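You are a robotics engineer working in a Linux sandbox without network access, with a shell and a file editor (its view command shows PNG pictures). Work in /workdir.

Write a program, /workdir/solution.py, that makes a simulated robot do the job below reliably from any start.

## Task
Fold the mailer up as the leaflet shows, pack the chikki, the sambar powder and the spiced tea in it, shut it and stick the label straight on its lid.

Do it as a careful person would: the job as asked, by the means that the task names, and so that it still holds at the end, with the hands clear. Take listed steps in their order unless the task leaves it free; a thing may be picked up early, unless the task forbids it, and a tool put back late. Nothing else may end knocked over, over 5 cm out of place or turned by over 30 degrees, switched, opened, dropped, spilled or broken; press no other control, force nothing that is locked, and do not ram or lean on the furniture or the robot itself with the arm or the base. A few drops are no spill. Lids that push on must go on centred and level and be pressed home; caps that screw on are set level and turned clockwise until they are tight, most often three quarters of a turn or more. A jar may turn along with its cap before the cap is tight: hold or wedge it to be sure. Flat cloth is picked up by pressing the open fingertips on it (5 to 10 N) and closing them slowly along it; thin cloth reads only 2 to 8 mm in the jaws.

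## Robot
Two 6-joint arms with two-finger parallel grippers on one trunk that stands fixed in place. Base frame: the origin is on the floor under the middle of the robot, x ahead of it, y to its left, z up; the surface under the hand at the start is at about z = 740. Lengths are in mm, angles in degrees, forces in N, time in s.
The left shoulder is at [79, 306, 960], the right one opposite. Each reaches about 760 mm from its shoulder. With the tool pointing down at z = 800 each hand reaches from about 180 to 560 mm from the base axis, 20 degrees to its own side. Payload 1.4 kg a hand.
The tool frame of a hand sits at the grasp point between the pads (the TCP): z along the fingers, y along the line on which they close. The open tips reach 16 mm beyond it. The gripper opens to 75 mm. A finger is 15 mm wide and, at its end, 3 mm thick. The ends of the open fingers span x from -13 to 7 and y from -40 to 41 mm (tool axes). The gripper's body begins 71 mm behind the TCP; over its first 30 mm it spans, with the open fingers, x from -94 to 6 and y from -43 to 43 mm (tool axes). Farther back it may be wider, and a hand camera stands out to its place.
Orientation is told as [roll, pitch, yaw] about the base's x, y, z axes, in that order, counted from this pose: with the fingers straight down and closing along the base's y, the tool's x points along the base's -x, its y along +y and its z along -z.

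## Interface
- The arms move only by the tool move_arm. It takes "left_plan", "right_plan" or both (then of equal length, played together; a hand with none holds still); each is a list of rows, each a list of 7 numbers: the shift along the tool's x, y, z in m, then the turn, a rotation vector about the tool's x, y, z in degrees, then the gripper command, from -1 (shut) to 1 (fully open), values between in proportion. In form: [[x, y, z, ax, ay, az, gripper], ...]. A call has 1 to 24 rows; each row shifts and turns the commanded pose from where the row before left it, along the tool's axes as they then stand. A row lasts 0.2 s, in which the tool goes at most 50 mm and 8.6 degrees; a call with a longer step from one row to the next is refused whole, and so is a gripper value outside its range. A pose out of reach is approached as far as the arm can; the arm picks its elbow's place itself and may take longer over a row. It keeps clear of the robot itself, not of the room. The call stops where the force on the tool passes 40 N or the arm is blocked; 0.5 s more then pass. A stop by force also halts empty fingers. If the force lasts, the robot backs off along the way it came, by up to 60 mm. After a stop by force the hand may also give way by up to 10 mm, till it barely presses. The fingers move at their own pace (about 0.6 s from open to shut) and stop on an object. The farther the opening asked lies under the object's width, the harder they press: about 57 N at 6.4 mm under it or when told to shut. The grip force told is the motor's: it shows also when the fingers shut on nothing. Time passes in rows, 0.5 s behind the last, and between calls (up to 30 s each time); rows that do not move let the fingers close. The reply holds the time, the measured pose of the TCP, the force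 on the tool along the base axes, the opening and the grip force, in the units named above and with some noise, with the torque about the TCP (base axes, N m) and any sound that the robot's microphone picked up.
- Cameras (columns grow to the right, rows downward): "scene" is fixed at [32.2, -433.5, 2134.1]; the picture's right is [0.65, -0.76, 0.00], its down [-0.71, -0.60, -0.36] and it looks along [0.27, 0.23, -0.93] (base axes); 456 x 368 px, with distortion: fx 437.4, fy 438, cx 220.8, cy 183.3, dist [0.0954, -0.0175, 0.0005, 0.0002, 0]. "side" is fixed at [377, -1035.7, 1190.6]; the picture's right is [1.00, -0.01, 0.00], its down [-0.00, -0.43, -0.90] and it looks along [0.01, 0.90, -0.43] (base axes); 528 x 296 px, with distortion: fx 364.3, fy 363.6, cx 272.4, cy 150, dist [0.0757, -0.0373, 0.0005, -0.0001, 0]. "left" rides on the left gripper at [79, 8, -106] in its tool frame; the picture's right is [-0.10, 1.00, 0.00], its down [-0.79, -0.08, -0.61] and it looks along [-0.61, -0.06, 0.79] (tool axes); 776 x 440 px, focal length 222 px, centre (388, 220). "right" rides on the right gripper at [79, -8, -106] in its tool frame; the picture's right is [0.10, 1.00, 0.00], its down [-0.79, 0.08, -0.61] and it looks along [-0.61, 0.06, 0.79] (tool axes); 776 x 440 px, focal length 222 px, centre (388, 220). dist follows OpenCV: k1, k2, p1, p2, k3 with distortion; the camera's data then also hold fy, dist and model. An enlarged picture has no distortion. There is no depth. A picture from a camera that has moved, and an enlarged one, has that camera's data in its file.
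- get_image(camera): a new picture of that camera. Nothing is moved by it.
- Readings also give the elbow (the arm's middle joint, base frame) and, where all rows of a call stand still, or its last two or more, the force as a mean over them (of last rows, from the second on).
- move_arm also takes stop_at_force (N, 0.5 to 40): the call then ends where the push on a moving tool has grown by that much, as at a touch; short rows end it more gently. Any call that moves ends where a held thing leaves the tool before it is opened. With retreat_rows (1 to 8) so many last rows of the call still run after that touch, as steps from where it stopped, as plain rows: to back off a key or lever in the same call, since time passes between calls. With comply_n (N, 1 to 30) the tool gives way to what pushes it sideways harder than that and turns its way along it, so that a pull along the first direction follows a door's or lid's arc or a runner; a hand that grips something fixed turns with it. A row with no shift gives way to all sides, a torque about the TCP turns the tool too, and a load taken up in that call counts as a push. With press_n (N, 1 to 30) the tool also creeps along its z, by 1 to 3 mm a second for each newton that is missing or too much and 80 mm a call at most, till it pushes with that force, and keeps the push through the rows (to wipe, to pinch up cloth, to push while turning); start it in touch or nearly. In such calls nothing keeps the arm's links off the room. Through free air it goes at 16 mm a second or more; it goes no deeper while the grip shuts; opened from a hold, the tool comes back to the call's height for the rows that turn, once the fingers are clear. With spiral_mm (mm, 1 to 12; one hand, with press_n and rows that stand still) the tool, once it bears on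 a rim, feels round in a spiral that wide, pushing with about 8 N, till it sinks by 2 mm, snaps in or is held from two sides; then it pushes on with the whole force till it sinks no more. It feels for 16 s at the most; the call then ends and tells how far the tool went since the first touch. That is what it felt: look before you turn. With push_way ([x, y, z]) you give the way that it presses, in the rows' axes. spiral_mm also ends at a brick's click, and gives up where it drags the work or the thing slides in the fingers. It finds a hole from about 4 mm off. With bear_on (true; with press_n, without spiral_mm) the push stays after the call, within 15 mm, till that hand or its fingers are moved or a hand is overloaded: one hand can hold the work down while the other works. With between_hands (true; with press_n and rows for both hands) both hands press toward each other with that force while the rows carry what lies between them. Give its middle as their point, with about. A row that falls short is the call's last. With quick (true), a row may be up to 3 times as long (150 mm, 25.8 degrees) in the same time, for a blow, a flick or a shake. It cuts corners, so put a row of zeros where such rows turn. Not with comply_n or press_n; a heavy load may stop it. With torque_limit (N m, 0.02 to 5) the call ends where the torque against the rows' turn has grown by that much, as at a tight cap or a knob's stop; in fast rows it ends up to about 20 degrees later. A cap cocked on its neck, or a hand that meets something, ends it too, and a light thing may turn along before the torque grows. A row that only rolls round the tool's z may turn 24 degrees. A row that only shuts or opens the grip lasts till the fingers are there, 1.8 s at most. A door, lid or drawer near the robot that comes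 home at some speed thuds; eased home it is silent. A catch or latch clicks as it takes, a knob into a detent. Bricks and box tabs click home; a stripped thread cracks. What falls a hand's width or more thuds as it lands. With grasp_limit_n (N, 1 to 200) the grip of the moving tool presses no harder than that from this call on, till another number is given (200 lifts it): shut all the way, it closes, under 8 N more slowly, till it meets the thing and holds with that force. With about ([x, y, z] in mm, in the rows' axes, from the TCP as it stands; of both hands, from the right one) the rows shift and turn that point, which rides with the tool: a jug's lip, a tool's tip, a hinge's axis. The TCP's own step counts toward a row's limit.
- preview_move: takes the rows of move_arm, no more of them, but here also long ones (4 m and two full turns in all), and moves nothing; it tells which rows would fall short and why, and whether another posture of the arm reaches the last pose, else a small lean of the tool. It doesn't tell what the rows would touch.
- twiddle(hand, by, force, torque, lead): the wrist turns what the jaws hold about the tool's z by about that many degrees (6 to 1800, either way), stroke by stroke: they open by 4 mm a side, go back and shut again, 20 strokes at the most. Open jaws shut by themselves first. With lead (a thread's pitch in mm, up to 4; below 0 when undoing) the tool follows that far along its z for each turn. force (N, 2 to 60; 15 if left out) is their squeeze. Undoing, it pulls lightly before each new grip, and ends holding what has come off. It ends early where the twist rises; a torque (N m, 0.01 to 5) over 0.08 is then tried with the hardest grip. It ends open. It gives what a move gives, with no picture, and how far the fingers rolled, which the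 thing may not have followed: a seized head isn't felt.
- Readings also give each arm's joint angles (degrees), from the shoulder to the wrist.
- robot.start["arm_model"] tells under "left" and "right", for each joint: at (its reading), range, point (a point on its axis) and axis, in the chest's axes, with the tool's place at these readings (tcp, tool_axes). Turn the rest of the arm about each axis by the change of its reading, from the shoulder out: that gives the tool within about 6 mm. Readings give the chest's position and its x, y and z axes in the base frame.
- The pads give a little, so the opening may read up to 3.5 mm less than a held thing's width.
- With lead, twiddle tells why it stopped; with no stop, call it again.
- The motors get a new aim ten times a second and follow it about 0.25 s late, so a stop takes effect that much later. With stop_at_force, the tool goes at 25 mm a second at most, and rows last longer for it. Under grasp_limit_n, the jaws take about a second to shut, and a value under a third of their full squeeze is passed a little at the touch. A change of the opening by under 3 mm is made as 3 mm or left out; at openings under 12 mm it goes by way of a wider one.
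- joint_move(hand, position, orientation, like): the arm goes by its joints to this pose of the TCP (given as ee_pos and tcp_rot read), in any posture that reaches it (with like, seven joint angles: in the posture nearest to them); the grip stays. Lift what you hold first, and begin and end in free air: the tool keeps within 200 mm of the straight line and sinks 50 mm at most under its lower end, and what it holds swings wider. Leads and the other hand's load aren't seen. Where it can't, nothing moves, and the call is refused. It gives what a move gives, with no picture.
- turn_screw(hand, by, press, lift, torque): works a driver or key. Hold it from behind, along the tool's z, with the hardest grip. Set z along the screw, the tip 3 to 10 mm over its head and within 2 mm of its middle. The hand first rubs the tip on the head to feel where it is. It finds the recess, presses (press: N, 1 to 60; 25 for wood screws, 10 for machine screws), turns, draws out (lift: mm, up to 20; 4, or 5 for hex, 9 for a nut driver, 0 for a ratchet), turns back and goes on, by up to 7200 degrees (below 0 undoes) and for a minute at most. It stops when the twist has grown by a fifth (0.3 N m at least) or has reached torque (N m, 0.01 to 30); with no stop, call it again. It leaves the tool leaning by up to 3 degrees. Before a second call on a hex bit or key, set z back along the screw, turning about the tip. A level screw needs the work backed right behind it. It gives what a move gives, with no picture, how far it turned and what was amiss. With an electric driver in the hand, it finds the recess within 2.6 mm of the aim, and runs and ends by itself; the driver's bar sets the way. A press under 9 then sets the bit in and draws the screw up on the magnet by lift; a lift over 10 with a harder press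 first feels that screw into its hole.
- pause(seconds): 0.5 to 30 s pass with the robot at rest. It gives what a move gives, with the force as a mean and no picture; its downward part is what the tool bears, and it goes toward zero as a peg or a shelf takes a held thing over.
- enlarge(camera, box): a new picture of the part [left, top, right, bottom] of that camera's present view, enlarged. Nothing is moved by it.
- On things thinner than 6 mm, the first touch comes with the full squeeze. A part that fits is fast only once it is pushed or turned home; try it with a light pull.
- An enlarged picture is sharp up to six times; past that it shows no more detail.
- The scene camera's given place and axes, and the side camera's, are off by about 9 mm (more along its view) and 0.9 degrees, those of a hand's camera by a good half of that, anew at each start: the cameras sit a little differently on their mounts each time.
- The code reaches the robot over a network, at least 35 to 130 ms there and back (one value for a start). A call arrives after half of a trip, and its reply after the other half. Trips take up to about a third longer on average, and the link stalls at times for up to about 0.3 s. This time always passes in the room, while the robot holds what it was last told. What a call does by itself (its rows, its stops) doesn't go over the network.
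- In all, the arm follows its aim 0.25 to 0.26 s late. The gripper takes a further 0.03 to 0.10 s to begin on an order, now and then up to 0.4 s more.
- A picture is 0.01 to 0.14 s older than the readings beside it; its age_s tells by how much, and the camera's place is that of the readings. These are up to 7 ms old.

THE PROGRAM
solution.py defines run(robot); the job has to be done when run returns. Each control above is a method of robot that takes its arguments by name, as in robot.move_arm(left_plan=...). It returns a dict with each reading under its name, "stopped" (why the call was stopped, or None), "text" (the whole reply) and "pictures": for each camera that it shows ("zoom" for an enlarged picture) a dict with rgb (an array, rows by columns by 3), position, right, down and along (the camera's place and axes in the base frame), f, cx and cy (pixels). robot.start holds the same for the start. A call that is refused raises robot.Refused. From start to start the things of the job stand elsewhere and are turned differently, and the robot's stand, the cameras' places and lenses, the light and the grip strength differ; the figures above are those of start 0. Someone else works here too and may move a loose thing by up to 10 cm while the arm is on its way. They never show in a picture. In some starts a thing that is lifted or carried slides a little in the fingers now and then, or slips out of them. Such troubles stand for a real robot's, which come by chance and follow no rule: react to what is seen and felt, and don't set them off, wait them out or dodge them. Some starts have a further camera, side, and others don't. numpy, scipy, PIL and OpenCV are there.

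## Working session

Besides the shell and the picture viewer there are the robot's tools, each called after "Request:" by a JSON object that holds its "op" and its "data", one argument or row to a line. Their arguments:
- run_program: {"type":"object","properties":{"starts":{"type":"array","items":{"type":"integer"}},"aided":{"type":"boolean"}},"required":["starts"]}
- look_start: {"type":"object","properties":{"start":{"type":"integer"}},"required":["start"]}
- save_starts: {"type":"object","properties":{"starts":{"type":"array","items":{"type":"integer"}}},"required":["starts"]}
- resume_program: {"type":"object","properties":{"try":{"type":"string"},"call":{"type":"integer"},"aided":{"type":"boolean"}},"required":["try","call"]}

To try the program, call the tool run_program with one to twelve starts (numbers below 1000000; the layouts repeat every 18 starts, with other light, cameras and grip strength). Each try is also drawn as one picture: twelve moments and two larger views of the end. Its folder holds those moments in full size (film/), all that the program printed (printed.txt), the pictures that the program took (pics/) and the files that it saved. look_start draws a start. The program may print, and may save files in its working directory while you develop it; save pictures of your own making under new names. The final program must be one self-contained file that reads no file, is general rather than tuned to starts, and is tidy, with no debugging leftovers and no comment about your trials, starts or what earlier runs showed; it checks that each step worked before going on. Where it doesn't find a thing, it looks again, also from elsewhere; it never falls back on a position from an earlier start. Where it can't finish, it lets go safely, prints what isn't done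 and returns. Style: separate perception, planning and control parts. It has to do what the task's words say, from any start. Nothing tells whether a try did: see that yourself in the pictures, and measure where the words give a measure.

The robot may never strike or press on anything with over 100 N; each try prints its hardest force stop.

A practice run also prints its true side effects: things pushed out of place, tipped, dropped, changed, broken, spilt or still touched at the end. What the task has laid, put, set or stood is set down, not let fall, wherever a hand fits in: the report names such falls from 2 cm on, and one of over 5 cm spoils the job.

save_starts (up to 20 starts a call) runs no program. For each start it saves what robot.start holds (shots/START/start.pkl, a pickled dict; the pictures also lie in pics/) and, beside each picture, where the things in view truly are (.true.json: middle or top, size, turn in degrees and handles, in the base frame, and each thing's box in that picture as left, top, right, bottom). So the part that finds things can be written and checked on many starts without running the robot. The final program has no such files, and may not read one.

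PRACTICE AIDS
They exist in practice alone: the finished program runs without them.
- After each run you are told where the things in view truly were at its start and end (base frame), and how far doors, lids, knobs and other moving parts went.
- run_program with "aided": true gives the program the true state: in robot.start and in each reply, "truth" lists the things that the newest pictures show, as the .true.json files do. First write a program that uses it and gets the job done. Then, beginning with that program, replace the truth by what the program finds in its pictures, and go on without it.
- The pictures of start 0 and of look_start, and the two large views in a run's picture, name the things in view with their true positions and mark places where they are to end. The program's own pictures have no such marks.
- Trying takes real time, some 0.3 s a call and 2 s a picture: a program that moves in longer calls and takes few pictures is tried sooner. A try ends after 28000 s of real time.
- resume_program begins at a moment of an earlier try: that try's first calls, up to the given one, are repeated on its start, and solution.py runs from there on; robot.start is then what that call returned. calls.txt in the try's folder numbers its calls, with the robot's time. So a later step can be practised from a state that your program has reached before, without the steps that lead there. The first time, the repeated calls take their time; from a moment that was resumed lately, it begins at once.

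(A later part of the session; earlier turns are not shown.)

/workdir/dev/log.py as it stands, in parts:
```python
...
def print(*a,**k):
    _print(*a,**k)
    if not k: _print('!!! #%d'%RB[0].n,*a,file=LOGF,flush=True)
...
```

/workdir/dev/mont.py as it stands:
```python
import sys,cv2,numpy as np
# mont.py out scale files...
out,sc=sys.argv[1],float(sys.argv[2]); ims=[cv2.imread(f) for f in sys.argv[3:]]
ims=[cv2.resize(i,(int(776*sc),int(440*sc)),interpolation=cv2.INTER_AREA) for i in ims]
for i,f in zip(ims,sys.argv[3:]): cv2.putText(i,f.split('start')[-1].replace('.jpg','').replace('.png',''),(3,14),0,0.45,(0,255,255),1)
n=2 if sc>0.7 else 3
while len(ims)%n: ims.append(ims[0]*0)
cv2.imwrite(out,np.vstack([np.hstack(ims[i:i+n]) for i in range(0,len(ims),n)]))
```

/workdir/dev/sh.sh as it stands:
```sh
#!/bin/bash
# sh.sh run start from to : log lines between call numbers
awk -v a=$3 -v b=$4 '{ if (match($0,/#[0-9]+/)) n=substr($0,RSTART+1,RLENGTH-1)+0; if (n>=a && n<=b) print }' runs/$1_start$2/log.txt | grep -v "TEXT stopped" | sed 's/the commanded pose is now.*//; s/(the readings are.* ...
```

```bash
cd /workdir; grep -E "^    #.*look" runs/083_start{1,2,4,12,13,15}/log.txt | python3 -c "
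import sys,re
for l in sys.stdin:
    bad=[m[0] for m in re.finditer(r'(\S+)=(-?\d+)/(-?\d+)',l) if abs(int(m[2])-int(m[3]))>25]
    if bad: print(l.split('/')[1][4:],*l.split()[1:6],*bad)
" | awk '{k=$1$7; if(k!=p)print; p=k}' | cut -c1-110; python dev/mont.py viz/m.png 0.9 runs/083_start15/look_0191_r.jpg runs/083_start15/look_0193_r.jpg; cat parts/32_sketch.py parts/34_belief.py
```

```text
start1 #271 look L True q0.58/343 be-=-5/74
start1 #340 look L False q0.01/205 o+=43/90 t+=2/64 i+=14/115
start1 #347 look L False q0.03/347 t+=2/38 i+=14/70
start2 #198 look R True q0.68/325 fe+=0/86
start2 #200 look R True q0.64/178 fe+=-1/86
start2 #346 look L False q0.23/200 t-=1/44 i-=16/68
start2 #375 look L True q0.40/211 back=117/87
start4 #223 look R True q0.82/304 fe+=0/86
start4 #225 look R True q0.78/175 fe+=-1/86
start12 #298 look L True q0.71/352 fe-=-1/86
start12 #382 look L False q0.00/221 o+=44/90 t+=0/74 i+=14/107
start12 #387 look L False q0.30/93 t+=0/42 i+=14/65
start12 #396 look L False q0.05/183 t+=0/43 i+=14/66
start15 #191 look R True q0.73/322 fe+=0/85

# ============================================================================
# Perception: the mailer as a camera would see it
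# ============================================================================

class Blank:
    """The flat blank as a map of its panels, and points along its cut edges and creases."""

    CORNER, SCALE = vec(-240, -130), 4

    def __init__(self):
        self.map = np.full((430 * self.SCALE, 480 * self.SCALE), -1, np.int8)
        shapes = [(index, panel.outline) for index, panel in enumerate(PANELS.values())]
        for index, outline in shapes + [(-1, slot) for slot in SLOTS]:
            corners = np.round(((outline - self.CORNER) * self.SCALE - 0.5) * 8).astype(np.int32)
            cv2.fillPoly(self.map, [corners], index, shift=3)
        self.parent = np.array([NAMES.index(panel.parent or "base") for panel in PANELS.values()])
        self.lineage = np.array([[hangs_on(name, other) for other in NAMES] for name in NAMES])
        rows = np.vstack([self.rim(index, outline) for index, outline in shapes + [(0, slot) for slot in SLOTS]])
        self.points, self.out = np.c_[rows[:, :2], np.zeros(len(rows))], np.c_[rows[:, 2:4], np.zeros(len(rows))]
        self.panel, self.crease = rows[:, 4].astype(int), rows[:, 5] > 0
        grid = np.mgrid[-235:240:12, -125:295:12].reshape(2, -1).T
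        self.inside = np.c_[grid, np.full(len(grid), CARD / 2)][self.panel_at(grid) >= 0]

    def panel_at(self, points):
        cell = ((points[..., :2] - self.CORNER) * self.SCALE).clip(0, vec(*self.map.shape[::-1]) - 1).astype(int)
        return self.map[cell[..., 1], cell[..., 0]]

    def rim(self, index, outline):
        """Rows of x, y, the way out, the panel, and whether it is the panel's crease."""
        rows = []
        for a, b in zip(outline, np.roll(outline, -1, 0)):
            count = int(np.linalg.norm(b - a) / 5 + 0.4)
            for part in (np.arange(count) + 0.5) / max(count, 1):
                point, out = a + (b - a) * part, unit(b - a)[::-1] * (1, -1)
                if self.panel_at(point - 0.8 * out) != index:
                    out = -out
                beyond = self.panel_at(point + 0.8 * out)
                if beyond < 0 or beyond == self.parent[index] != index:
                    rows.append((*point, *out, index, beyond >= 0))
        return np.array(rows, float)


BLANK = Blank()


def cast(frames, eye, rays):
    """For rays from an eye: how far along each the nearest panel lies, and which it is (-1: none)."""
    origins = np.einsum("pi,pij->pj", eye - frames[:, :3, 3], frames[:, :3, :3])
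    ways = rays @ frames[:, :3, :3]
    face = np.where(origins[:, 2] > CARD / 2, CARD, 0)
    far = (face - origins[:, 2])[:, None] / (ways[..., 2] + 1e-9)
    hit = BLANK.panel_at(origins[:, None] + ways * far[..., None]) == np.arange(len(frames))[:, None]
    far = np.where(hit & (far > 0), far, np.inf)
    return far.min(0), np.where(np.isfinite(far.min(0)), far.argmin(0), -1)


class Sketch:
    """The edges of the mailer that a camera sees, and how they shift in its picture as the mailer changes."""

    def __init__(self, view, camera, angles):
        """camera: its pose in the mailer's frame."""
        self.view, frames, eye = view, all_placed(angles), camera[:3, 3]
        panel, crease = BLANK.panel, BLANK.crease
        turn = frames[panel, :3, :3]
        points = np.einsum("nij,nj->ni", turn, BLANK.points) + frames[panel, :3, 3] + turn[..., 2] * CARD / 2
        out = np.einsum("nij,nj->ni", turn, BLANK.out)
        outward = units(np.cross(np.cross(turn[..., 2], out), points - eye))
        outward *= np.sign(dot(outward, out))[:, None]
        facing = turn[..., 2] * np.sign(dot(eye - points, turn[..., 2]))[:, None]
        points = points + np.where(crease[:, None], outward, facing) * CARD / 2
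        onward = np.einsum("nij,nj->ni", frames[BLANK.parent[panel], :3, :3], BLANK.out)
        seen, slope = apply(inverse(camera), points), (outward @ camera[:3, :3])[:, :2]
        gain = view.f / np.maximum(seen[:, 2], 1) / (np.linalg.norm(slope, axis=1) + 1e-6)
        covered = [NAMES.index((ear, s)) for s in SIDES for ear in ("front ear", "back ear")
                   if angles["top", s] + angles["inner", s] > 160]
        keep = np.flatnonzero(view.shows(seen) & (~crease | (dot(onward, outward) < -0.1)) & ~np.isin(panel, covered))
        points, outward, gain = points[keep], outward[keep], gain[keep]
        aside = outward * (1.5 + 2 / gain)[:, None]
        far, hit = cast(frames, eye, np.vstack([points - aside, points + aside]) - eye)
        (far_in, far_out), (hit_in, hit_out) = far.reshape(2, -1), hit.reshape(2, -1)
        near = 1 - 7 / np.linalg.norm(points - eye, axis=1)
        good = (hit_in >= 0) & ((hit_in == panel[keep]) | (far_in > near)) & (far_out > near)
        good &= ~crease[keep] | (hit_out < 0) | (far_out > 3 - 2 * near)
        keep, points, outward, gain = keep[good], points[good], outward[good], gain[good]
        self.panel, self.bare, self.gain = panel[keep], hit_out[good] < 0, gain
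        self.pixels, self.normals = view.project(seen[keep]), units(slope[keep])
        creases = np.array([apply(frame, each.crease) for frame, each in zip(frames, PANELS.values())])
        axes = np.array([frame[:3, :3] @ each.axis for frame, each in zip(frames, PANELS.values())])
        moment = np.cross(points, outward)
        bends = (moment @ axes.T - outward @ np.cross(axes, creases).T) * BLANK.lineage[self.panel]
        self.slopes = np.c_[outward, np.radians(moment), np.radians(bends)] * gain[:, None]

    def edges(self, reach):
        return self.view.edges(self.pixels, self.normals, reach, self.bare)

    def matches(self, width=1.5):
        """From 0 to 1: how well each edge point meets an edge in the picture."""
        offsets, strengths = self.edges(2 * width + 1)
        return (strengths * np.exp(-0.5 * (offsets / width) ** 2)).max(1, initial=0)


# ============================================================================
# Perception: what is known of the mailer and of the robot's own errors
# ============================================================================

class Belief:
    """A Kalman filter over the mailer's place, its crease angles and the errors of each camera's pose."""

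    PLACE, FOLDS = slice(0, 4), slice(4, 4 + len(NAMES))

    def __init__(self, eyes):
        """eyes: for each camera an object with the values of its errors and their SPREAD."""
        spreads = [np.r_[100, 100, 6, 50, np.full(len(NAMES), 0.3)]] + [eye.SPREAD for eye in eyes]
        ends = np.cumsum([len(spread) for spread in spreads])
        self.values, self.covariance = np.zeros(ends[-1]), np.diag(np.concatenate(spreads) ** 2)
        self.values[2] = 740
        self.part = {eye: np.arange(start, end) for eye, start, end in zip(eyes, ends, ends[1:])}
        for eye, part in self.part.items():
            eye.values = self.values[part[0]:part[-1] + 1]

    @property
    def frame(self):
        return pose(self.values[:3], rot(EZ * self.values[3]))

    @property
    def angles(self):
        return dict(zip(NAMES, self.values[self.FOLDS].tolist()))

    def index(self, name):
        return self.FOLDS.start + NAMES.index(name)

    def spread(self, name):
        return np.sqrt(self.covariance[self.index(name), self.index(name)])

    def assume(self, index, value, spread):
        self.values[index] = value
        self.covariance[index], self.covariance[:, index] = 0, 0
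        self.covariance[index, index] = np.square(spread)

    def expect(self, name, angle, spread):
        self.assume(self.index(name), angle, spread)

    def loosen(self, shift=0.0, turn=0.0, folds=0.0):
        """Allows for what may have moved unseen."""
        added = np.r_[shift, shift, 0, turn, np.broadcast_to(folds, len(NAMES))] ** 2
        self.covariance[np.diag_indices(len(added))] += added

    def new_posture(self, errors, q):
        local, kept = self.part[errors][errors.LOCAL], 0.97 * errors.likeness(q)
        self.values[local] *= kept
        self.covariance[local] *= kept
        self.covariance[:, local] *= kept
        self.covariance[local, local] += (1 - kept ** 2) * errors.SPREAD[errors.LOCAL] ** 2
        errors.posture = q

    def slopes(self, measure, indices):
        """How a function of the belief changes with each of these values."""
        start = measure()
        result = np.zeros((len(start), len(self.values)))
        for index in indices:
            self.values[index] += 0.01
            result[:, index] = (measure() - start) / 0.01
            self.values[index] -= 0.01
        return result

    def observe(self, measure, seen, noise, indices):
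        """Takes in that a function of the belief was seen to have this value."""
        prior, information = self.values.copy(), np.diag(np.broadcast_to(noise, len(seen)) ** -2.0)
        for _ in range(3):
            slopes = self.slopes(measure, indices)
            across = self.covariance @ slopes.T
            surprise = seen - measure() + slopes @ (self.values - prior)
            self.values[:] = prior + across @ np.linalg.solve(slopes @ across + np.linalg.inv(information), surprise)
        self.settle(slopes, information)

    def settle(self, slopes, information):
        """Narrows the covariance by what a measurement told."""
        across = self.covariance @ slopes.T
        self.covariance -= across @ np.linalg.solve(np.eye(len(slopes)) + information @ slopes @ across,
                                                    information @ across.T)
        self.covariance = (self.covariance + self.covariance.T) / 2


class Fit:
    """Bends the belief till its sketch of the mailer lies on the edges in one picture."""

    NOISE = 2.0  # pixels; well above the scatter, since neighbouring points err alike

    def __init__(self, belief, view, eye, camera):
        """camera: a function that gives the camera's pose in the base frame as now believed."""
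        self.belief, self.view, self.camera = belief, view, camera
        self.prior = belief.values.copy()
        start = inverse(camera()) @ belief.frame
        rigid = belief.slopes(lambda: difference(start, inverse(camera()) @ belief.frame),
                              np.r_[0:4, belief.part[eye]])
        self.slopes = np.vstack([rigid, np.eye(len(self.prior))[belief.FOLDS]])
        self.across = belief.covariance @ self.slopes.T
        self.information = np.zeros((len(self.slopes),) * 2)

    def sketch(self):
        return Sketch(self.view, inverse(self.belief.frame) @ self.camera(), self.belief.angles)

    def learn_card(self):
        frames = all_placed(self.belief.angles)[BLANK.panel_at(BLANK.inside)]
        points = np.einsum("nij,nj->ni", frames[:, :3, :3], BLANK.inside) + frames[:, :3, 3]
        seen = apply(inverse(self.camera()) @ self.belief.frame, points)
        self.view.learn_card(self.view.at(self.view.project(seen[self.view.shows(seen)])))

    def refine(self, width=1.0, rounds=8):
        """Draws each edge point to the edges near it, the likelier the harder, while the search narrows."""
        values, spread = self.belief.values, self.slopes @ self.across
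        search, same = spread * width ** 2, np.eye(len(spread))
        for _ in range(rounds):
            sketch = self.sketch()
            if len(sketch.pixels) < 10:
                return
            slopes, start = sketch.slopes, self.slopes @ (values - self.prior)
            variance = np.minimum(dot(slopes @ search, slopes), 25 ** 2) + 0.6
            offsets, strengths = sketch.edges(min(2.5 * np.sqrt(variance.max()) + 2, 60))
            change = start
            for _ in range(3):
                misses = offsets - (slopes @ (change - start))[:, None]
                chances = strengths * np.exp(-0.5 * misses ** 2 / variance[:, None])
                total = chances.sum(1) + 1e-9
                targets = dot(chances, offsets) / total + slopes @ start
                weights = total / (total + 0.15) * np.minimum(total, 1) ** 0.3 / (self.NOISE ** 2 + 2 * variance)
                self.information = slopes.T @ (slopes * weights[:, None])
                pull = np.linalg.solve(same + self.information @ spread, slopes.T @ (weights * targets))
                change = spread @ pull
            values[:] = self.prior + self.across @ pull
            search = 0.35 * search + 0.65 * width * np.linalg.solve(same + spread @ self.information, spread)

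    def locate(self, yaws, reach):
        """Moves the believed mailer to where its outline best covers the card-coloured part of the table."""
        belief, cell = self.belief, 6
        frame, camera = belief.frame, self.camera()
        count = int(reach / cell) + 60
        ground = np.mgrid[-count:count + 1, -count:count + 1].transpose(1, 2, 0) * cell + frame[:2, 3]
        seen = apply(inverse(camera), np.dstack([ground, np.full(ground.shape[:2], frame[2, 3])]))
        evidence = (self.view.cardness(self.view.at(self.view.project(seen))) - 0.5) * self.view.shows(seen)
        frames, found = all_placed(belief.angles), []
        for yaw in yaws:
            shadow = np.zeros((121, 121), np.uint8)
            for place, panel in zip(frames, PANELS.values()):
                corners = apply(pose(frame[:3, 3], rot(EZ * yaw)) @ place, np.insert(panel.outline, 2, CARD, 1))
                rays = corners - camera[:3, 3]
                cast_on = camera[:3, 3] + rays * (frame[2, 3] - camera[2, 3]) / np.minimum(rays[:, 2:], -20)
                cv2.fillPoly(shadow, [np.int32((cast_on - frame[:3, 3])[:, 1::-1] / cell + 60.5)], 1)
            pattern = 2 * np.float32(shadow) - cv2.dilate(shadow, np.ones((11, 11)))
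            _, score, _, where = cv2.minMaxLoc(cv2.matchTemplate(np.float32(evidence), pattern, cv2.TM_CCORR))
            found.append((score, *ground[where[1] + 60, where[0] + 60], yaw))
        return max(found)[1:]

    def scatter(self, chance):
        """Starts from a belief drawn at random, to get out of a wrong fit."""
        root = np.linalg.cholesky(self.slopes @ self.across + 1e-6 * np.eye(len(self.slopes)))
        self.belief.values[:] += 0.6 * self.across @ np.linalg.solve(root.T, chance.normal(size=len(root)))

    def accept(self):
        self.belief.settle(self.slopes, self.information)
```

View /workdir/viz/m.png

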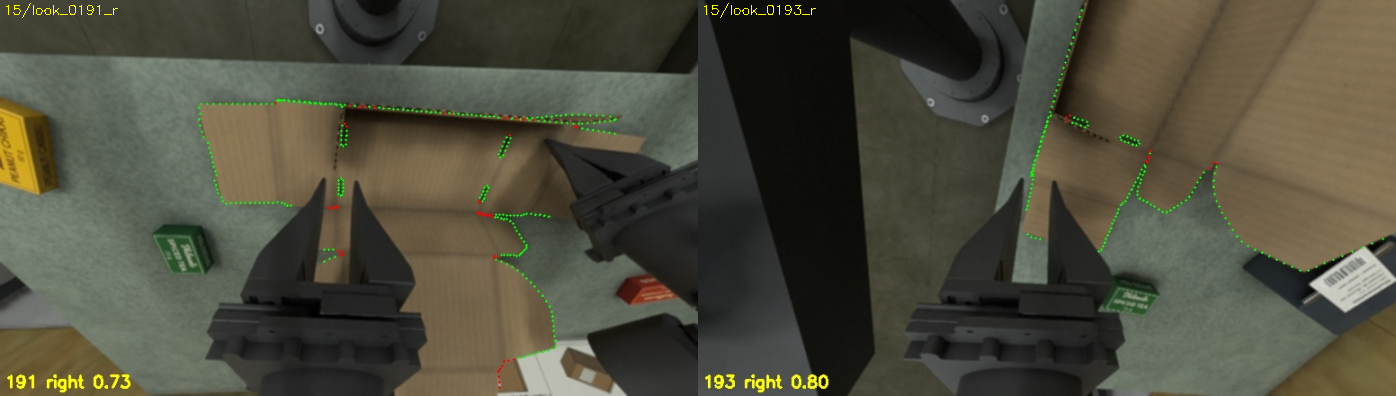

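```bash
cd /workdir; W=170 dev/sh.sh 083 1 290 338; echo; W=170 dev/sh.sh 083 4 312 332 | grep -v look
```

```text
 #290 go L [-107.8 27.2 80.] e [-1. -2.1 0.2] trim [0.8 1.7 -0.1] F [1. 0. 0.3] g21.0 
 #291 go L [-106.2 34.7 45.8] e [0.3 -0.6 -1.7] trim [0.7 2. 0.7] F [-0.2 -1. 0.] g21.0 
 #292 go L [-106.2 34.7 45.8] e [4.1 -0.6 -0.2] trim [0.7 2. 0.7] F [0.7 -0.8 -0.6] g2.0 be-=83
 #292 grip 2.0
 #293 go L [-63.1 49.2 41.3] e [-0.6 -1.6 -0.9] trim [0.7 2. 0.7] F [-6.4 -7.9 0.1] g2.0 be-=145
 #294 go L [-62.8 49.6 41.2] e [-1.1 -0.9 -0.7] trim [0.7 2. 0.7] F [-2. -2.6 -0.7] g2.0 
 #296 go L [-96.1 33.1 46.4] e [-2. 0.8 -0.3] trim [0.7 2. 0.7] F [3.7 3.1 -0.3] g2.0 be-=88
 #297 go L [-97. 22.3 95.2] e [1. 3.5 0.9] trim [0.7 2. 0.7] F [1.2 3.9 -0.4] g20.0 be-=86
 #298 look L True q0.76/290 d [0.7 0.3 -0.3] E(381 -7 -90) T(389 -12 -90 t0) be-=88/86
 -> E(381 -7 -90) T(389 -12 -90 t0) front=83/84 back=73/72 lid=-30/-29 flap=-19/-20 fe+=86/86 be+=79/81 t+=4/1 i+=13/15 fe-=86/86 be-=88/86 w-=11/12 t-=4/1 i-=13/14
== #298 t605 cpu94 raise_side R
 choose Scoop R 1.13 20 
 #299 go R [138.9 -40.6 48.] e [-0.9 3.4 1.8] trim [0.3 2.9 1.5] F [0. 1.3 -1.8] g0.0 
 choose Press L 0.77 ([-10. 15. 3.],t36>180,c-156) 
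 #301 go L [-10. 15. 11.] e [2.5 -0.7 -2.3] trim [-2. 0.6 1.8] F [-2.7 -2.9 1.8] g0.0 
 #302 go L [-10. 15. 3.] e [-2.9 -2.7 -4.] trim [-2. 0.6 1.8] F [0.3 0.2 15.9] g0.0 
 #304 look R True q0.61/272 d [0.5 0.2 -0.6] E(380 -7 -90) T(389 -12 -90 t0) 
 #305 go R [245. 0. 10.] e [-1.8 -4.7 -2.2] trim [1.4 3.7 1.7] F [0.6 0.2 1.9] g30.0 
 #306 go R [242. 0. 2.] e [-0.7 3.9 1.1] trim [1.8 1.4 1.1] F [-1.2 -2.2 2.1] g30.0 
 #307 go R [218. 0. 2.] e [-1.8 -2.7 2.7] trim [1.8 1.4 1.1] F [1.5 0.1 -1.9] g30.0 
 #308 go R [204.6 -0. 40.3] e [1.8 -1.6 -0.6] trim [1.8 1.4 1.1] F [1.5 2.4 -4.] g8.2 o+=8 t+=4 i+=22
 #309 go R [203.8 0. 48.3] e [0.6 -1.1 -0.7] trim [1.8 1.4 1.1] F [-0.3 0.3 -1.1] g2.0 o+=12
 #309 grip 2.0
 #310 go R [187.2 0. 76.5] e [1.1 -0.5 -2.1] trim [1.3 1.6 2.2] F [-0.7 -3.1 -3.] g2.0 o+=28
 #311 go R [141.3 0. 110.4] e [1.9 -0.6 -2.5] trim [0.3 1.9 3.4] F [1.8 -4.4 -3.6] g2.0 o+=58 i+=20
 #312 go R [82.8 0. 117.9] e [5.7 -0.3 -1.] trim [-2.5 2.1 3.9] F [3.2 -1.3 -2.7] g2.0 fe+=89 o+=86 be+=88
 #314 go R [159.5 0. 102.] e [-2.4 -0.5 2.4] trim [-2.5 2.1 3.9] F [-1.7 1.4 0.3] g2.0 fe+=86 o+=56 t+=-1 i+=13 be+=81
 #315 go R [176.3 0. 143.7] e [-1. 2.8 6.1] trim [-2.5 2.1 3.9] F [-1. 2. -0.2] g25.0 i+=15
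 #316 look R True q0.65/293 d [-1.5 -1. -0.5] E(381 -9 -90) T(389 -13 -90 t0) o+=44/56 t+=2/0 i+=14/15
 -> E(381 -9 -90) T(389 -13 -90 t0) front=86/83 back=72/72 lid=-30/-29 flap=-18/-20 fe+=87/86 be+=81/81 o+=44/56 i+=14/15 fe-=85/86 be-=87/86 w-=11/12 t-=4/1 i-=13/14
== #316 t640 cpu98 roll_side R
 choose Roll R 1.30 10 
 #317 go L [-34.6 15.3 40.2] e [-2.1 0.2 2.] trim [-2. 0.6 1.8] F [1.3 1.8 -0.8] g0.0 
 choose EarGrip L 1.09 (30,-1) 
 #319 look L True q0.72/310 d [2. -0.1 0.2] E(381 -7 -90) T(389 -13 -90 t0) o+=44/56
 #320 go L [-97.2 27.3 75.9] e [-0.6 -1.1 0.2] trim [0.5 0.9 -0.1] F [-3.4 -3.6 0.9] g22.4 
 #321 go L [-96.5 33.5 46.6] e [-1.8 -0.6 -2.] trim [1.4 1.1 0.9] F [1.2 0.6 1.1] g22.4 
 #322 go L [-96.5 33.5 46.6] e [-0. -0.1 0.7] trim [1.4 1.1 0.9] F [-0.3 -0.9 0.6] g2.0 
 #322 grip 2.0
 #323 go L [-96.5 20.5 36.1] e [1.8 -2.1 -4.5] trim [1.4 1.1 0.9] F [1.4 1.5 11.6] g2.0 back=91
 #325 look R True q0.49/283 d [0.1 -5.3 0.1] E(382 -7 -89) T(392 -13 -90 t0) 
 #326 go R [183.4 -8. 82.6] e [1.3 0.4 -0.9] trim [-1. -0.3 0.7] F [-2.5 -5. 1.1] g59.6 o+=44
 #327 go R [105.5 -8. 111.2] e [-2.3 -2.2 0.7] trim [0.1 0.7 0.4] F [0.9 0.8 -3.] g59.6 fe+=88 o+=80 t+=3 i+=20 be+=89
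 #328 go R [75.7 -8. 103.6] e [0.9 -1. -1.9] trim [-0.4 1.2 1.4] F [1.4 2.4 1.3] g59.6 fe+=90 o+=90 t+=8 i+=28
 #329 go R [55.1 -8. 87.3] e [3.1 -0.9 -1.9] trim [-1.9 1.7 2.3] F [3.2 -0.3 1.] g59.6 t+=31 i+=40
 #330 go R [50.8 -8. 70.9] e [-2.1 -0.2 1.1] trim [-0.9 1.8 1.8] F [2.6 -4.9 2.7] g59.6 t+=49
 #331 go R [52.3 -8. 54.2] e [1.5 0.1 -1.3] trim [-0.9 1.8 2.4] F [0.9 2.1 2.] g48.8 t+=67 i+=47 be-=88
 #332 go R [58.1 -8. 39.1] e [1.8 0.2 -0.] trim [-0.9 1.8 2.4] F [0.8 -2.8 2.6] g42.2 t+=72 i+=60
 #333 go R [68.4 -8. 27.3] e [0.4 -0.5 -1.8] trim [-0.9 1.8 3.4] F [-0.2 -0.8 1.7] g32.4 i+=80
 #334 go R [78. -8. 21.5] e [2.3 -2.6 -3.6] trim [-0.9 1.8 5.2] F [2.3 -2.2 1.8] g19.8 i+=97
#335 STOP move_arm ['right_plan'] stopped in row 2 (right hand): the held thing left the tool; 
!!! #335 rolling a side wall: stopped in row 2 (right hand): the held thing left the tool; 
 #336 go R [95.9 -25.7 103.5] e [16.9 1. -12.9] trim [-0.9 1.8 5.2] F [1.6 1.3 -8.6] g10.8 t+=64 i+=115 be-=90
#337 STOP move_arm ['left_plan'] stopped in row 2 (right hand): the held thing left the tool; 
 #337 go L [-98.6 -21.2 112.6] e [16.7 41.3 -54.2] trim [0. 0. 0.] F [1.1 1.5 -0.8] g24.8 o-=3 t+=60 i+=106 be-=86
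 park L
 park R

 #312 go R [55.1 -8. 87.3] e [4.4 1. -0.2] trim [-1.8 -0.9 0.3] F [1.3 1.6 1.5] g59.8 i+=42 t+=25
 #313 go R [50.8 -8. 70.9] e [-3.3 0.2 0.6] trim [-0.2 -0.9 0.] F [4. -1.1 -0.8] g59.8 t+=48
 #314 go R [52.3 -8. 54.2] e [0.7 -0.1 -0.8] trim [-0.2 -0.9 0.4] F [0.7 1.3 2.2] g49.1 i+=48 t+=64
 #315 go R [58.1 -8. 39.1] e [-0.1 -1.7 -2.4] trim [-0.2 -0.9 1.6] F [1.8 -1.5 3.7] g42.2 i+=65 t+=68
 #316 go R [68.4 -8. 27.3] e [-0.9 -2.6 -0.5] trim [-0.2 -0.9 1.9] F [1.3 -1.9 4.4] g32.3 i+=79 t+=70
 #317 go R [78. -8. 21.5] e [1.3 -3. 0.1] trim [-0.2 -0.9 1.8] F [0.3 -2.2 4.2] g20.9 i+=94 t+=72
 #318 go R [89.8 -8. 18.6] e [0.3 -2.6 2.4] trim [-0.2 -0.9 0.6] F [0.2 -0.4 1.4] g9.9 i+=112 t+=68
 #319 go R [94.8 -8. 18.6] e [0.5 -3. 1.8] trim [-0.2 -0.9 0.6] F [1.2 -1.7 3.7] g8.6 
 #319 grip 8.6
 #321 go R [94.8 -14.5 98.3] e [-1.2 0.2 1.9] trim [-0.2 -0.9 0.6] F [-0.2 -0.1 -1.4] g30.6 i+=65 fe+=86 t+=38 o+=51 be+=88
 -> E(394 18 -89) T(403 23 -88 t0) front=84/82 back=92/91 lid=-26/-25 flap=-18/-19 fe+=86/86 be+=74/88 o+=50/51 t+=51/38 i+=53/65 fe-=84/85 be-=89/88 w-=11/13 t-=5/1 i-=1
== #322 t601 cpu77 roll_side R
 choose Roll R 1.28 20 
 #325 go R [99.8 -8. 88.7] e [0.9 -1.3 -1.5] trim [-0.7 1. 1.2] F [0.4 -5.1 0.6] g60.5 
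 #326 go R [55.1 -8. 87.3] e [3.2 0.6 8.3] trim [-2.3 0.7 -3.] F [4.2 -3.8 5.4] g60.5 i+=58 t+=55 o+=71
 #327 go R [50.8 -8. 70.9] e [-13.3 -0.3 22.5] trim [4.3 0.9 -14.2] F [5.7 -6.3 15.1] g60.3 fe+=90 t+=64 o+=90 be+=90
 #328 go R [52.3 -8. 54.2] e [-6.2 -0. 25.5] trim [4.3 0.9 -27.] F [7.3 -8.9 25.3] g48.4 t+=66
 #329 go R [58.1 -8. 39.1] e [-4.9 -0.2 26.2] trim [4.3 0.9 -30.] F [4.9 -12.3 34.8] g42.0 t+=68
#330 STOP move_arm ['right_plan'] stopped in row 2 (right hand): the force on the tool passed its limit at 40 N 
!!! #330 rolling a side wall: stopped in row 2 (right hand): the force on the tool passed its limit at 40 N 
 #331 go R [81.7 -38.7 186.9] e [3.3 1.6 -38.] trim [4.3 0.9 -30.] F [-1.4 1.7 -1.1] g32.3 i+=60 fe+=86 t+=38
 #332 go L [-98.5 -21.7 112.] e [2. -1.6 2.3] trim [1.2 1.1 2.7] F [0.6 1.8 0.] g24.2 o+=51 be-=86
 park L
 park R
```

```bash
cd /workdir; grep -n "def roll" -A26 dev/ops.py | cut -c1-240 | head -60
```

```text
203:def roll_aim(s,alpha,lean,pitch,outer=90,d=42,gap=None,y0=-8,off=0):
204-    """the inner finger's tip on the inner wall at absolute angle alpha, the outer finger at the outer wall"""
205-    ang=strip(s,outer,alpha-outer); Fr=placed(('inner',s),ang); tip=apply(Fr,(s*(168.1+d),y0,-off)); Rt=side_tool(s,lean,pitch); k=-np.sign(Rt[0,1]*s)
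206-    if gap is None:
207-        top=apply(placed(('outer',s),ang),(s*161.2,y0,0)); across=-k*Rt[:,1]
208-        gap=np.clip(max((top-tip)@across,(s*99.7-tip[0])/across[0])+np.interp(alpha,(170,200),(10,0)),0,70)
209-    back=np.interp(alpha,(150,210),(3.5,0))
210-    return Aim(tip,Rt,gap,(0,k*(gap/2+back),16))
211:def roll_side(h,s):
212-    nm=('inner',s); names=[nm,('outer',s),('top',s)]; o0=ANG['outer',s]; a0=sum(ANG[k] for k in names)
213-    path=[(a0,38,o0,60),(110,35,70,60),(135,32,80,60),(160,27,87,60),(180,22,87,None),(200,14,87,None),(220,6,88,None),(240,0,89,None),(255,0,90,None),(270,0,90,None)]
214-    def opts(pitch): return [(roll_aim(s,a,l,pitch,o,gap=g),strip(s,o,a-o),names+[('front ear',s),('back ear',s)]*(a>170),80) for a,l,o,g in path]
215-    pitch=best_of(h,{p:opts(p) for p in range(-10,25,5)},'roll')
216-    first=lambda off:roll_aim(s,sum(ANG[k] for k in names),38,pitch,ANG['outer',s],gap=60,off=off,d=46)
217-    swing(h,first(25),keep=True); look(h,'roll'); T=Track(h); T(first(12))
218-    for a,l,o,g in path[1:]:
219-        x=roll_aim(s,a,l,pitch,o,gap=g,d=46); ang=strip(s,o,a-o); n=placed(nm,ang)[:3,2]; f=n*moment((a-o)/2,112)/46
220-        x=x.but(push=f*(np.interp(a,(180,220),(1,0)),1,1)-EX*s*np.interp(a,(135,180,220),(0,1.5,0))-EZ*np.interp(a,(180,240),(0,3)))
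221-        T(x,gain=0.5 if a<200 else vec(0,0,0.5),tag=a if a>170 else None,step=10,ok=True); sound()
222-        if a in(240,): zoom('side',(s*60,0,40),50)
223-    T(*[x.but(gap=0,place=apply(x.tcp,(0,0,16)),on=(0,0,16))]*4,gain=0,tag='pinch',ok=True); sound(); zoom('side',(s*60,0,40),50); wait(2)
224-    x=here(h).but(push=(0,0,0)); go(h,*[x.but(gap=30)]*4,tag='open',ok=True); go(h,x.but(gap=30).moved(-x.rotation[:,2]*75),tag='up'); expect({k:(90,4) for k in names}); moved(2,1); look(h,'rolled')
225-def sound():
226-    for l in m.reply['text'].split('\n'):
227-        if 'click' in l or 'sound' in l.lower() or 'hear' in l: P('   SOUND',l[:200])
228-def ear_hold(h,name,sweep,N=14):
229-    w=PANELS[name].parent; o=other(h); swept=np.array([balls(o,a) for a in sweep]); w0=ANG[w]; th=min(ANG[name],86)
230-    if h.aim.push.any(): unhold(h); m.resync(h)
231-    g=lambda psi,flip,wa,gap,out=0:ear_grip(name,psi,flip,{w:wa,name:th},gap,r=37,z=36,out=out)
232-    best=None
233-    for psi in range(-30,50,5):
234-        for flip in SIDES:
235-            e=[]
236-            for wa,gap,out in ((w0,22,30),(w0,22,0),(90,3,0)):
237-                a=g(psi,flip,wa,gap,out); d=Room(M,{**ANG,w:wa},BLOCKS,swept if wa==90 else None,[name]).eases(balls(h,a),100); d['reach']=h.margin(a.into(M))/14; e.append(min((v,str(k)) for k,v in d.items()))
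--
423:def roll_wing(h,top=156):
424-    s=-h.sign; nm=('wing',s); l0=ANG['lid']; w0=ANG[nm]; ws=[w for w in (20,45,70,90,110,125,140) if w>w0+5]+[top]; lid=lambda w:l0+np.interp(w,(0,45,90,125),(0,5,2,0))
425-    O={k:[(wing_roll(s,w0,l0,k,off=14,load=0),{},[nm,'lid'],45)]+[(wing_roll(s,w,lid(w),k,load=0),{'lid':lid(w),nm:w},[nm,'lid'],60) for w in ws] for k in itertools.product(range(10,50,5),(-20,-10,0,10,20),SIDES)}
426-    k=best_of(h,O,'roll wing',False)
427-    steady(other(h),[(x,y) for x in (0,-s*15) for y in (-15,0)],[o[0] for o in O[k][::2]+O[k][-1:]],15,[{},{nm:90},{nm:top}],25,['base'])
428-    first=lambda out:wing_roll(s,ANG[nm],ANG['lid'],k,off=12,load=0).moved((s*out,0,0))
429-    swing(h,first(35),keep=True); look(h,'wing'); l0=ANG['lid']; T=Track(h); T(first(0)); last=ANG[nm]
430-    for w in ws:
431-        T(*[wing_roll(s,t,lid(t),k) for t in np.linspace(last,w,4)[1:]],gain=0.6,step=8,tag=w); last=w
432-    T(wing_roll(s,top,lid(top),k),gain=0.6,tag='again'); expect({nm:(top,6)}); look(h,'squeezed'); wait(3); zoom('side',(0,40,110),70); show(h)
433-    a=wing_roll(s,120,l0,k,load=0,gap=60); go(h,wing_roll(s,135,l0,k,load=0.5).moved(T.off/2),a,wing_roll(s,88,l0,k,load=0),wing_roll(s,88,l0,k,load=0).moved((s*50,0,20)),step=15)
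434-    expect({nm:(90,6)}); moved(2,1); look(h,'wing done')
435-def top_hold(h,sweep,angles,N=15):
436-    s=-h.sign; steady(h,[(x,y) for x in (0,s*15) for y in (-15,0)],sweep,N,angles,25,['base'])
437-def flap_roll(F,l,k,r=43,off=0,load=1,gap=None):
438-    x,tau,psi,cam=k; ang={**ANG,'lid':l,'flap':F}; Ld=placed('lid',ang); Fl=placed('flap',ang); Q=Ld[:3,:3]; tau=tau*np.interp(F,(120,170),(1,0.3))
439-    tip=apply(Fl,(x,236.6+r,-off)); Rt=Q@tool((-sind(psi),-cosd(psi)*cosd(tau),-cosd(psi)*sind(tau)),EZ*cam); f=np.sign(Rt[:,1]@Q[:,2])
440-    if gap is None: gap=min(75,((tip-apply(Ld,(0,180,0)))@Q[:,2])/abs(Rt[:,1]@Q[:,2])+np.interp(F,(90,115,135),(75,14,0)))
441-    N=Fl[:3,2]*290*np.clip((F-ANG['flap'])/52,0,1)/r*load; N=N-Q[:,2]*(N@Q[:,2])*np.interp(F,(115,135),(0,1))
442-    return Aim(tip,Rt,gap,(0,f*(gap/2+np.interp(F,(70,130),(2.5,0))),16),N)
443:def roll_flap(h,top=178,hold=10):
444-    s=-h.sign; l0=ANG['lid']; F0=ANG['flap']; Fs=[85,100,115,130,145,160,top]
445-    O={k:[(flap_roll(F0,l0,k,off=14,load=0),{},['flap','lid'],45)]+[(flap_roll(F,l0,k,load=0),{'flap':F},['flap','lid'],70) for F in Fs] for k in itertools.product((0,s*15),(0,10),(0,s*10,s*20),SIDES)}
446-    k=best_of(h,O,'roll flap',False)
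```

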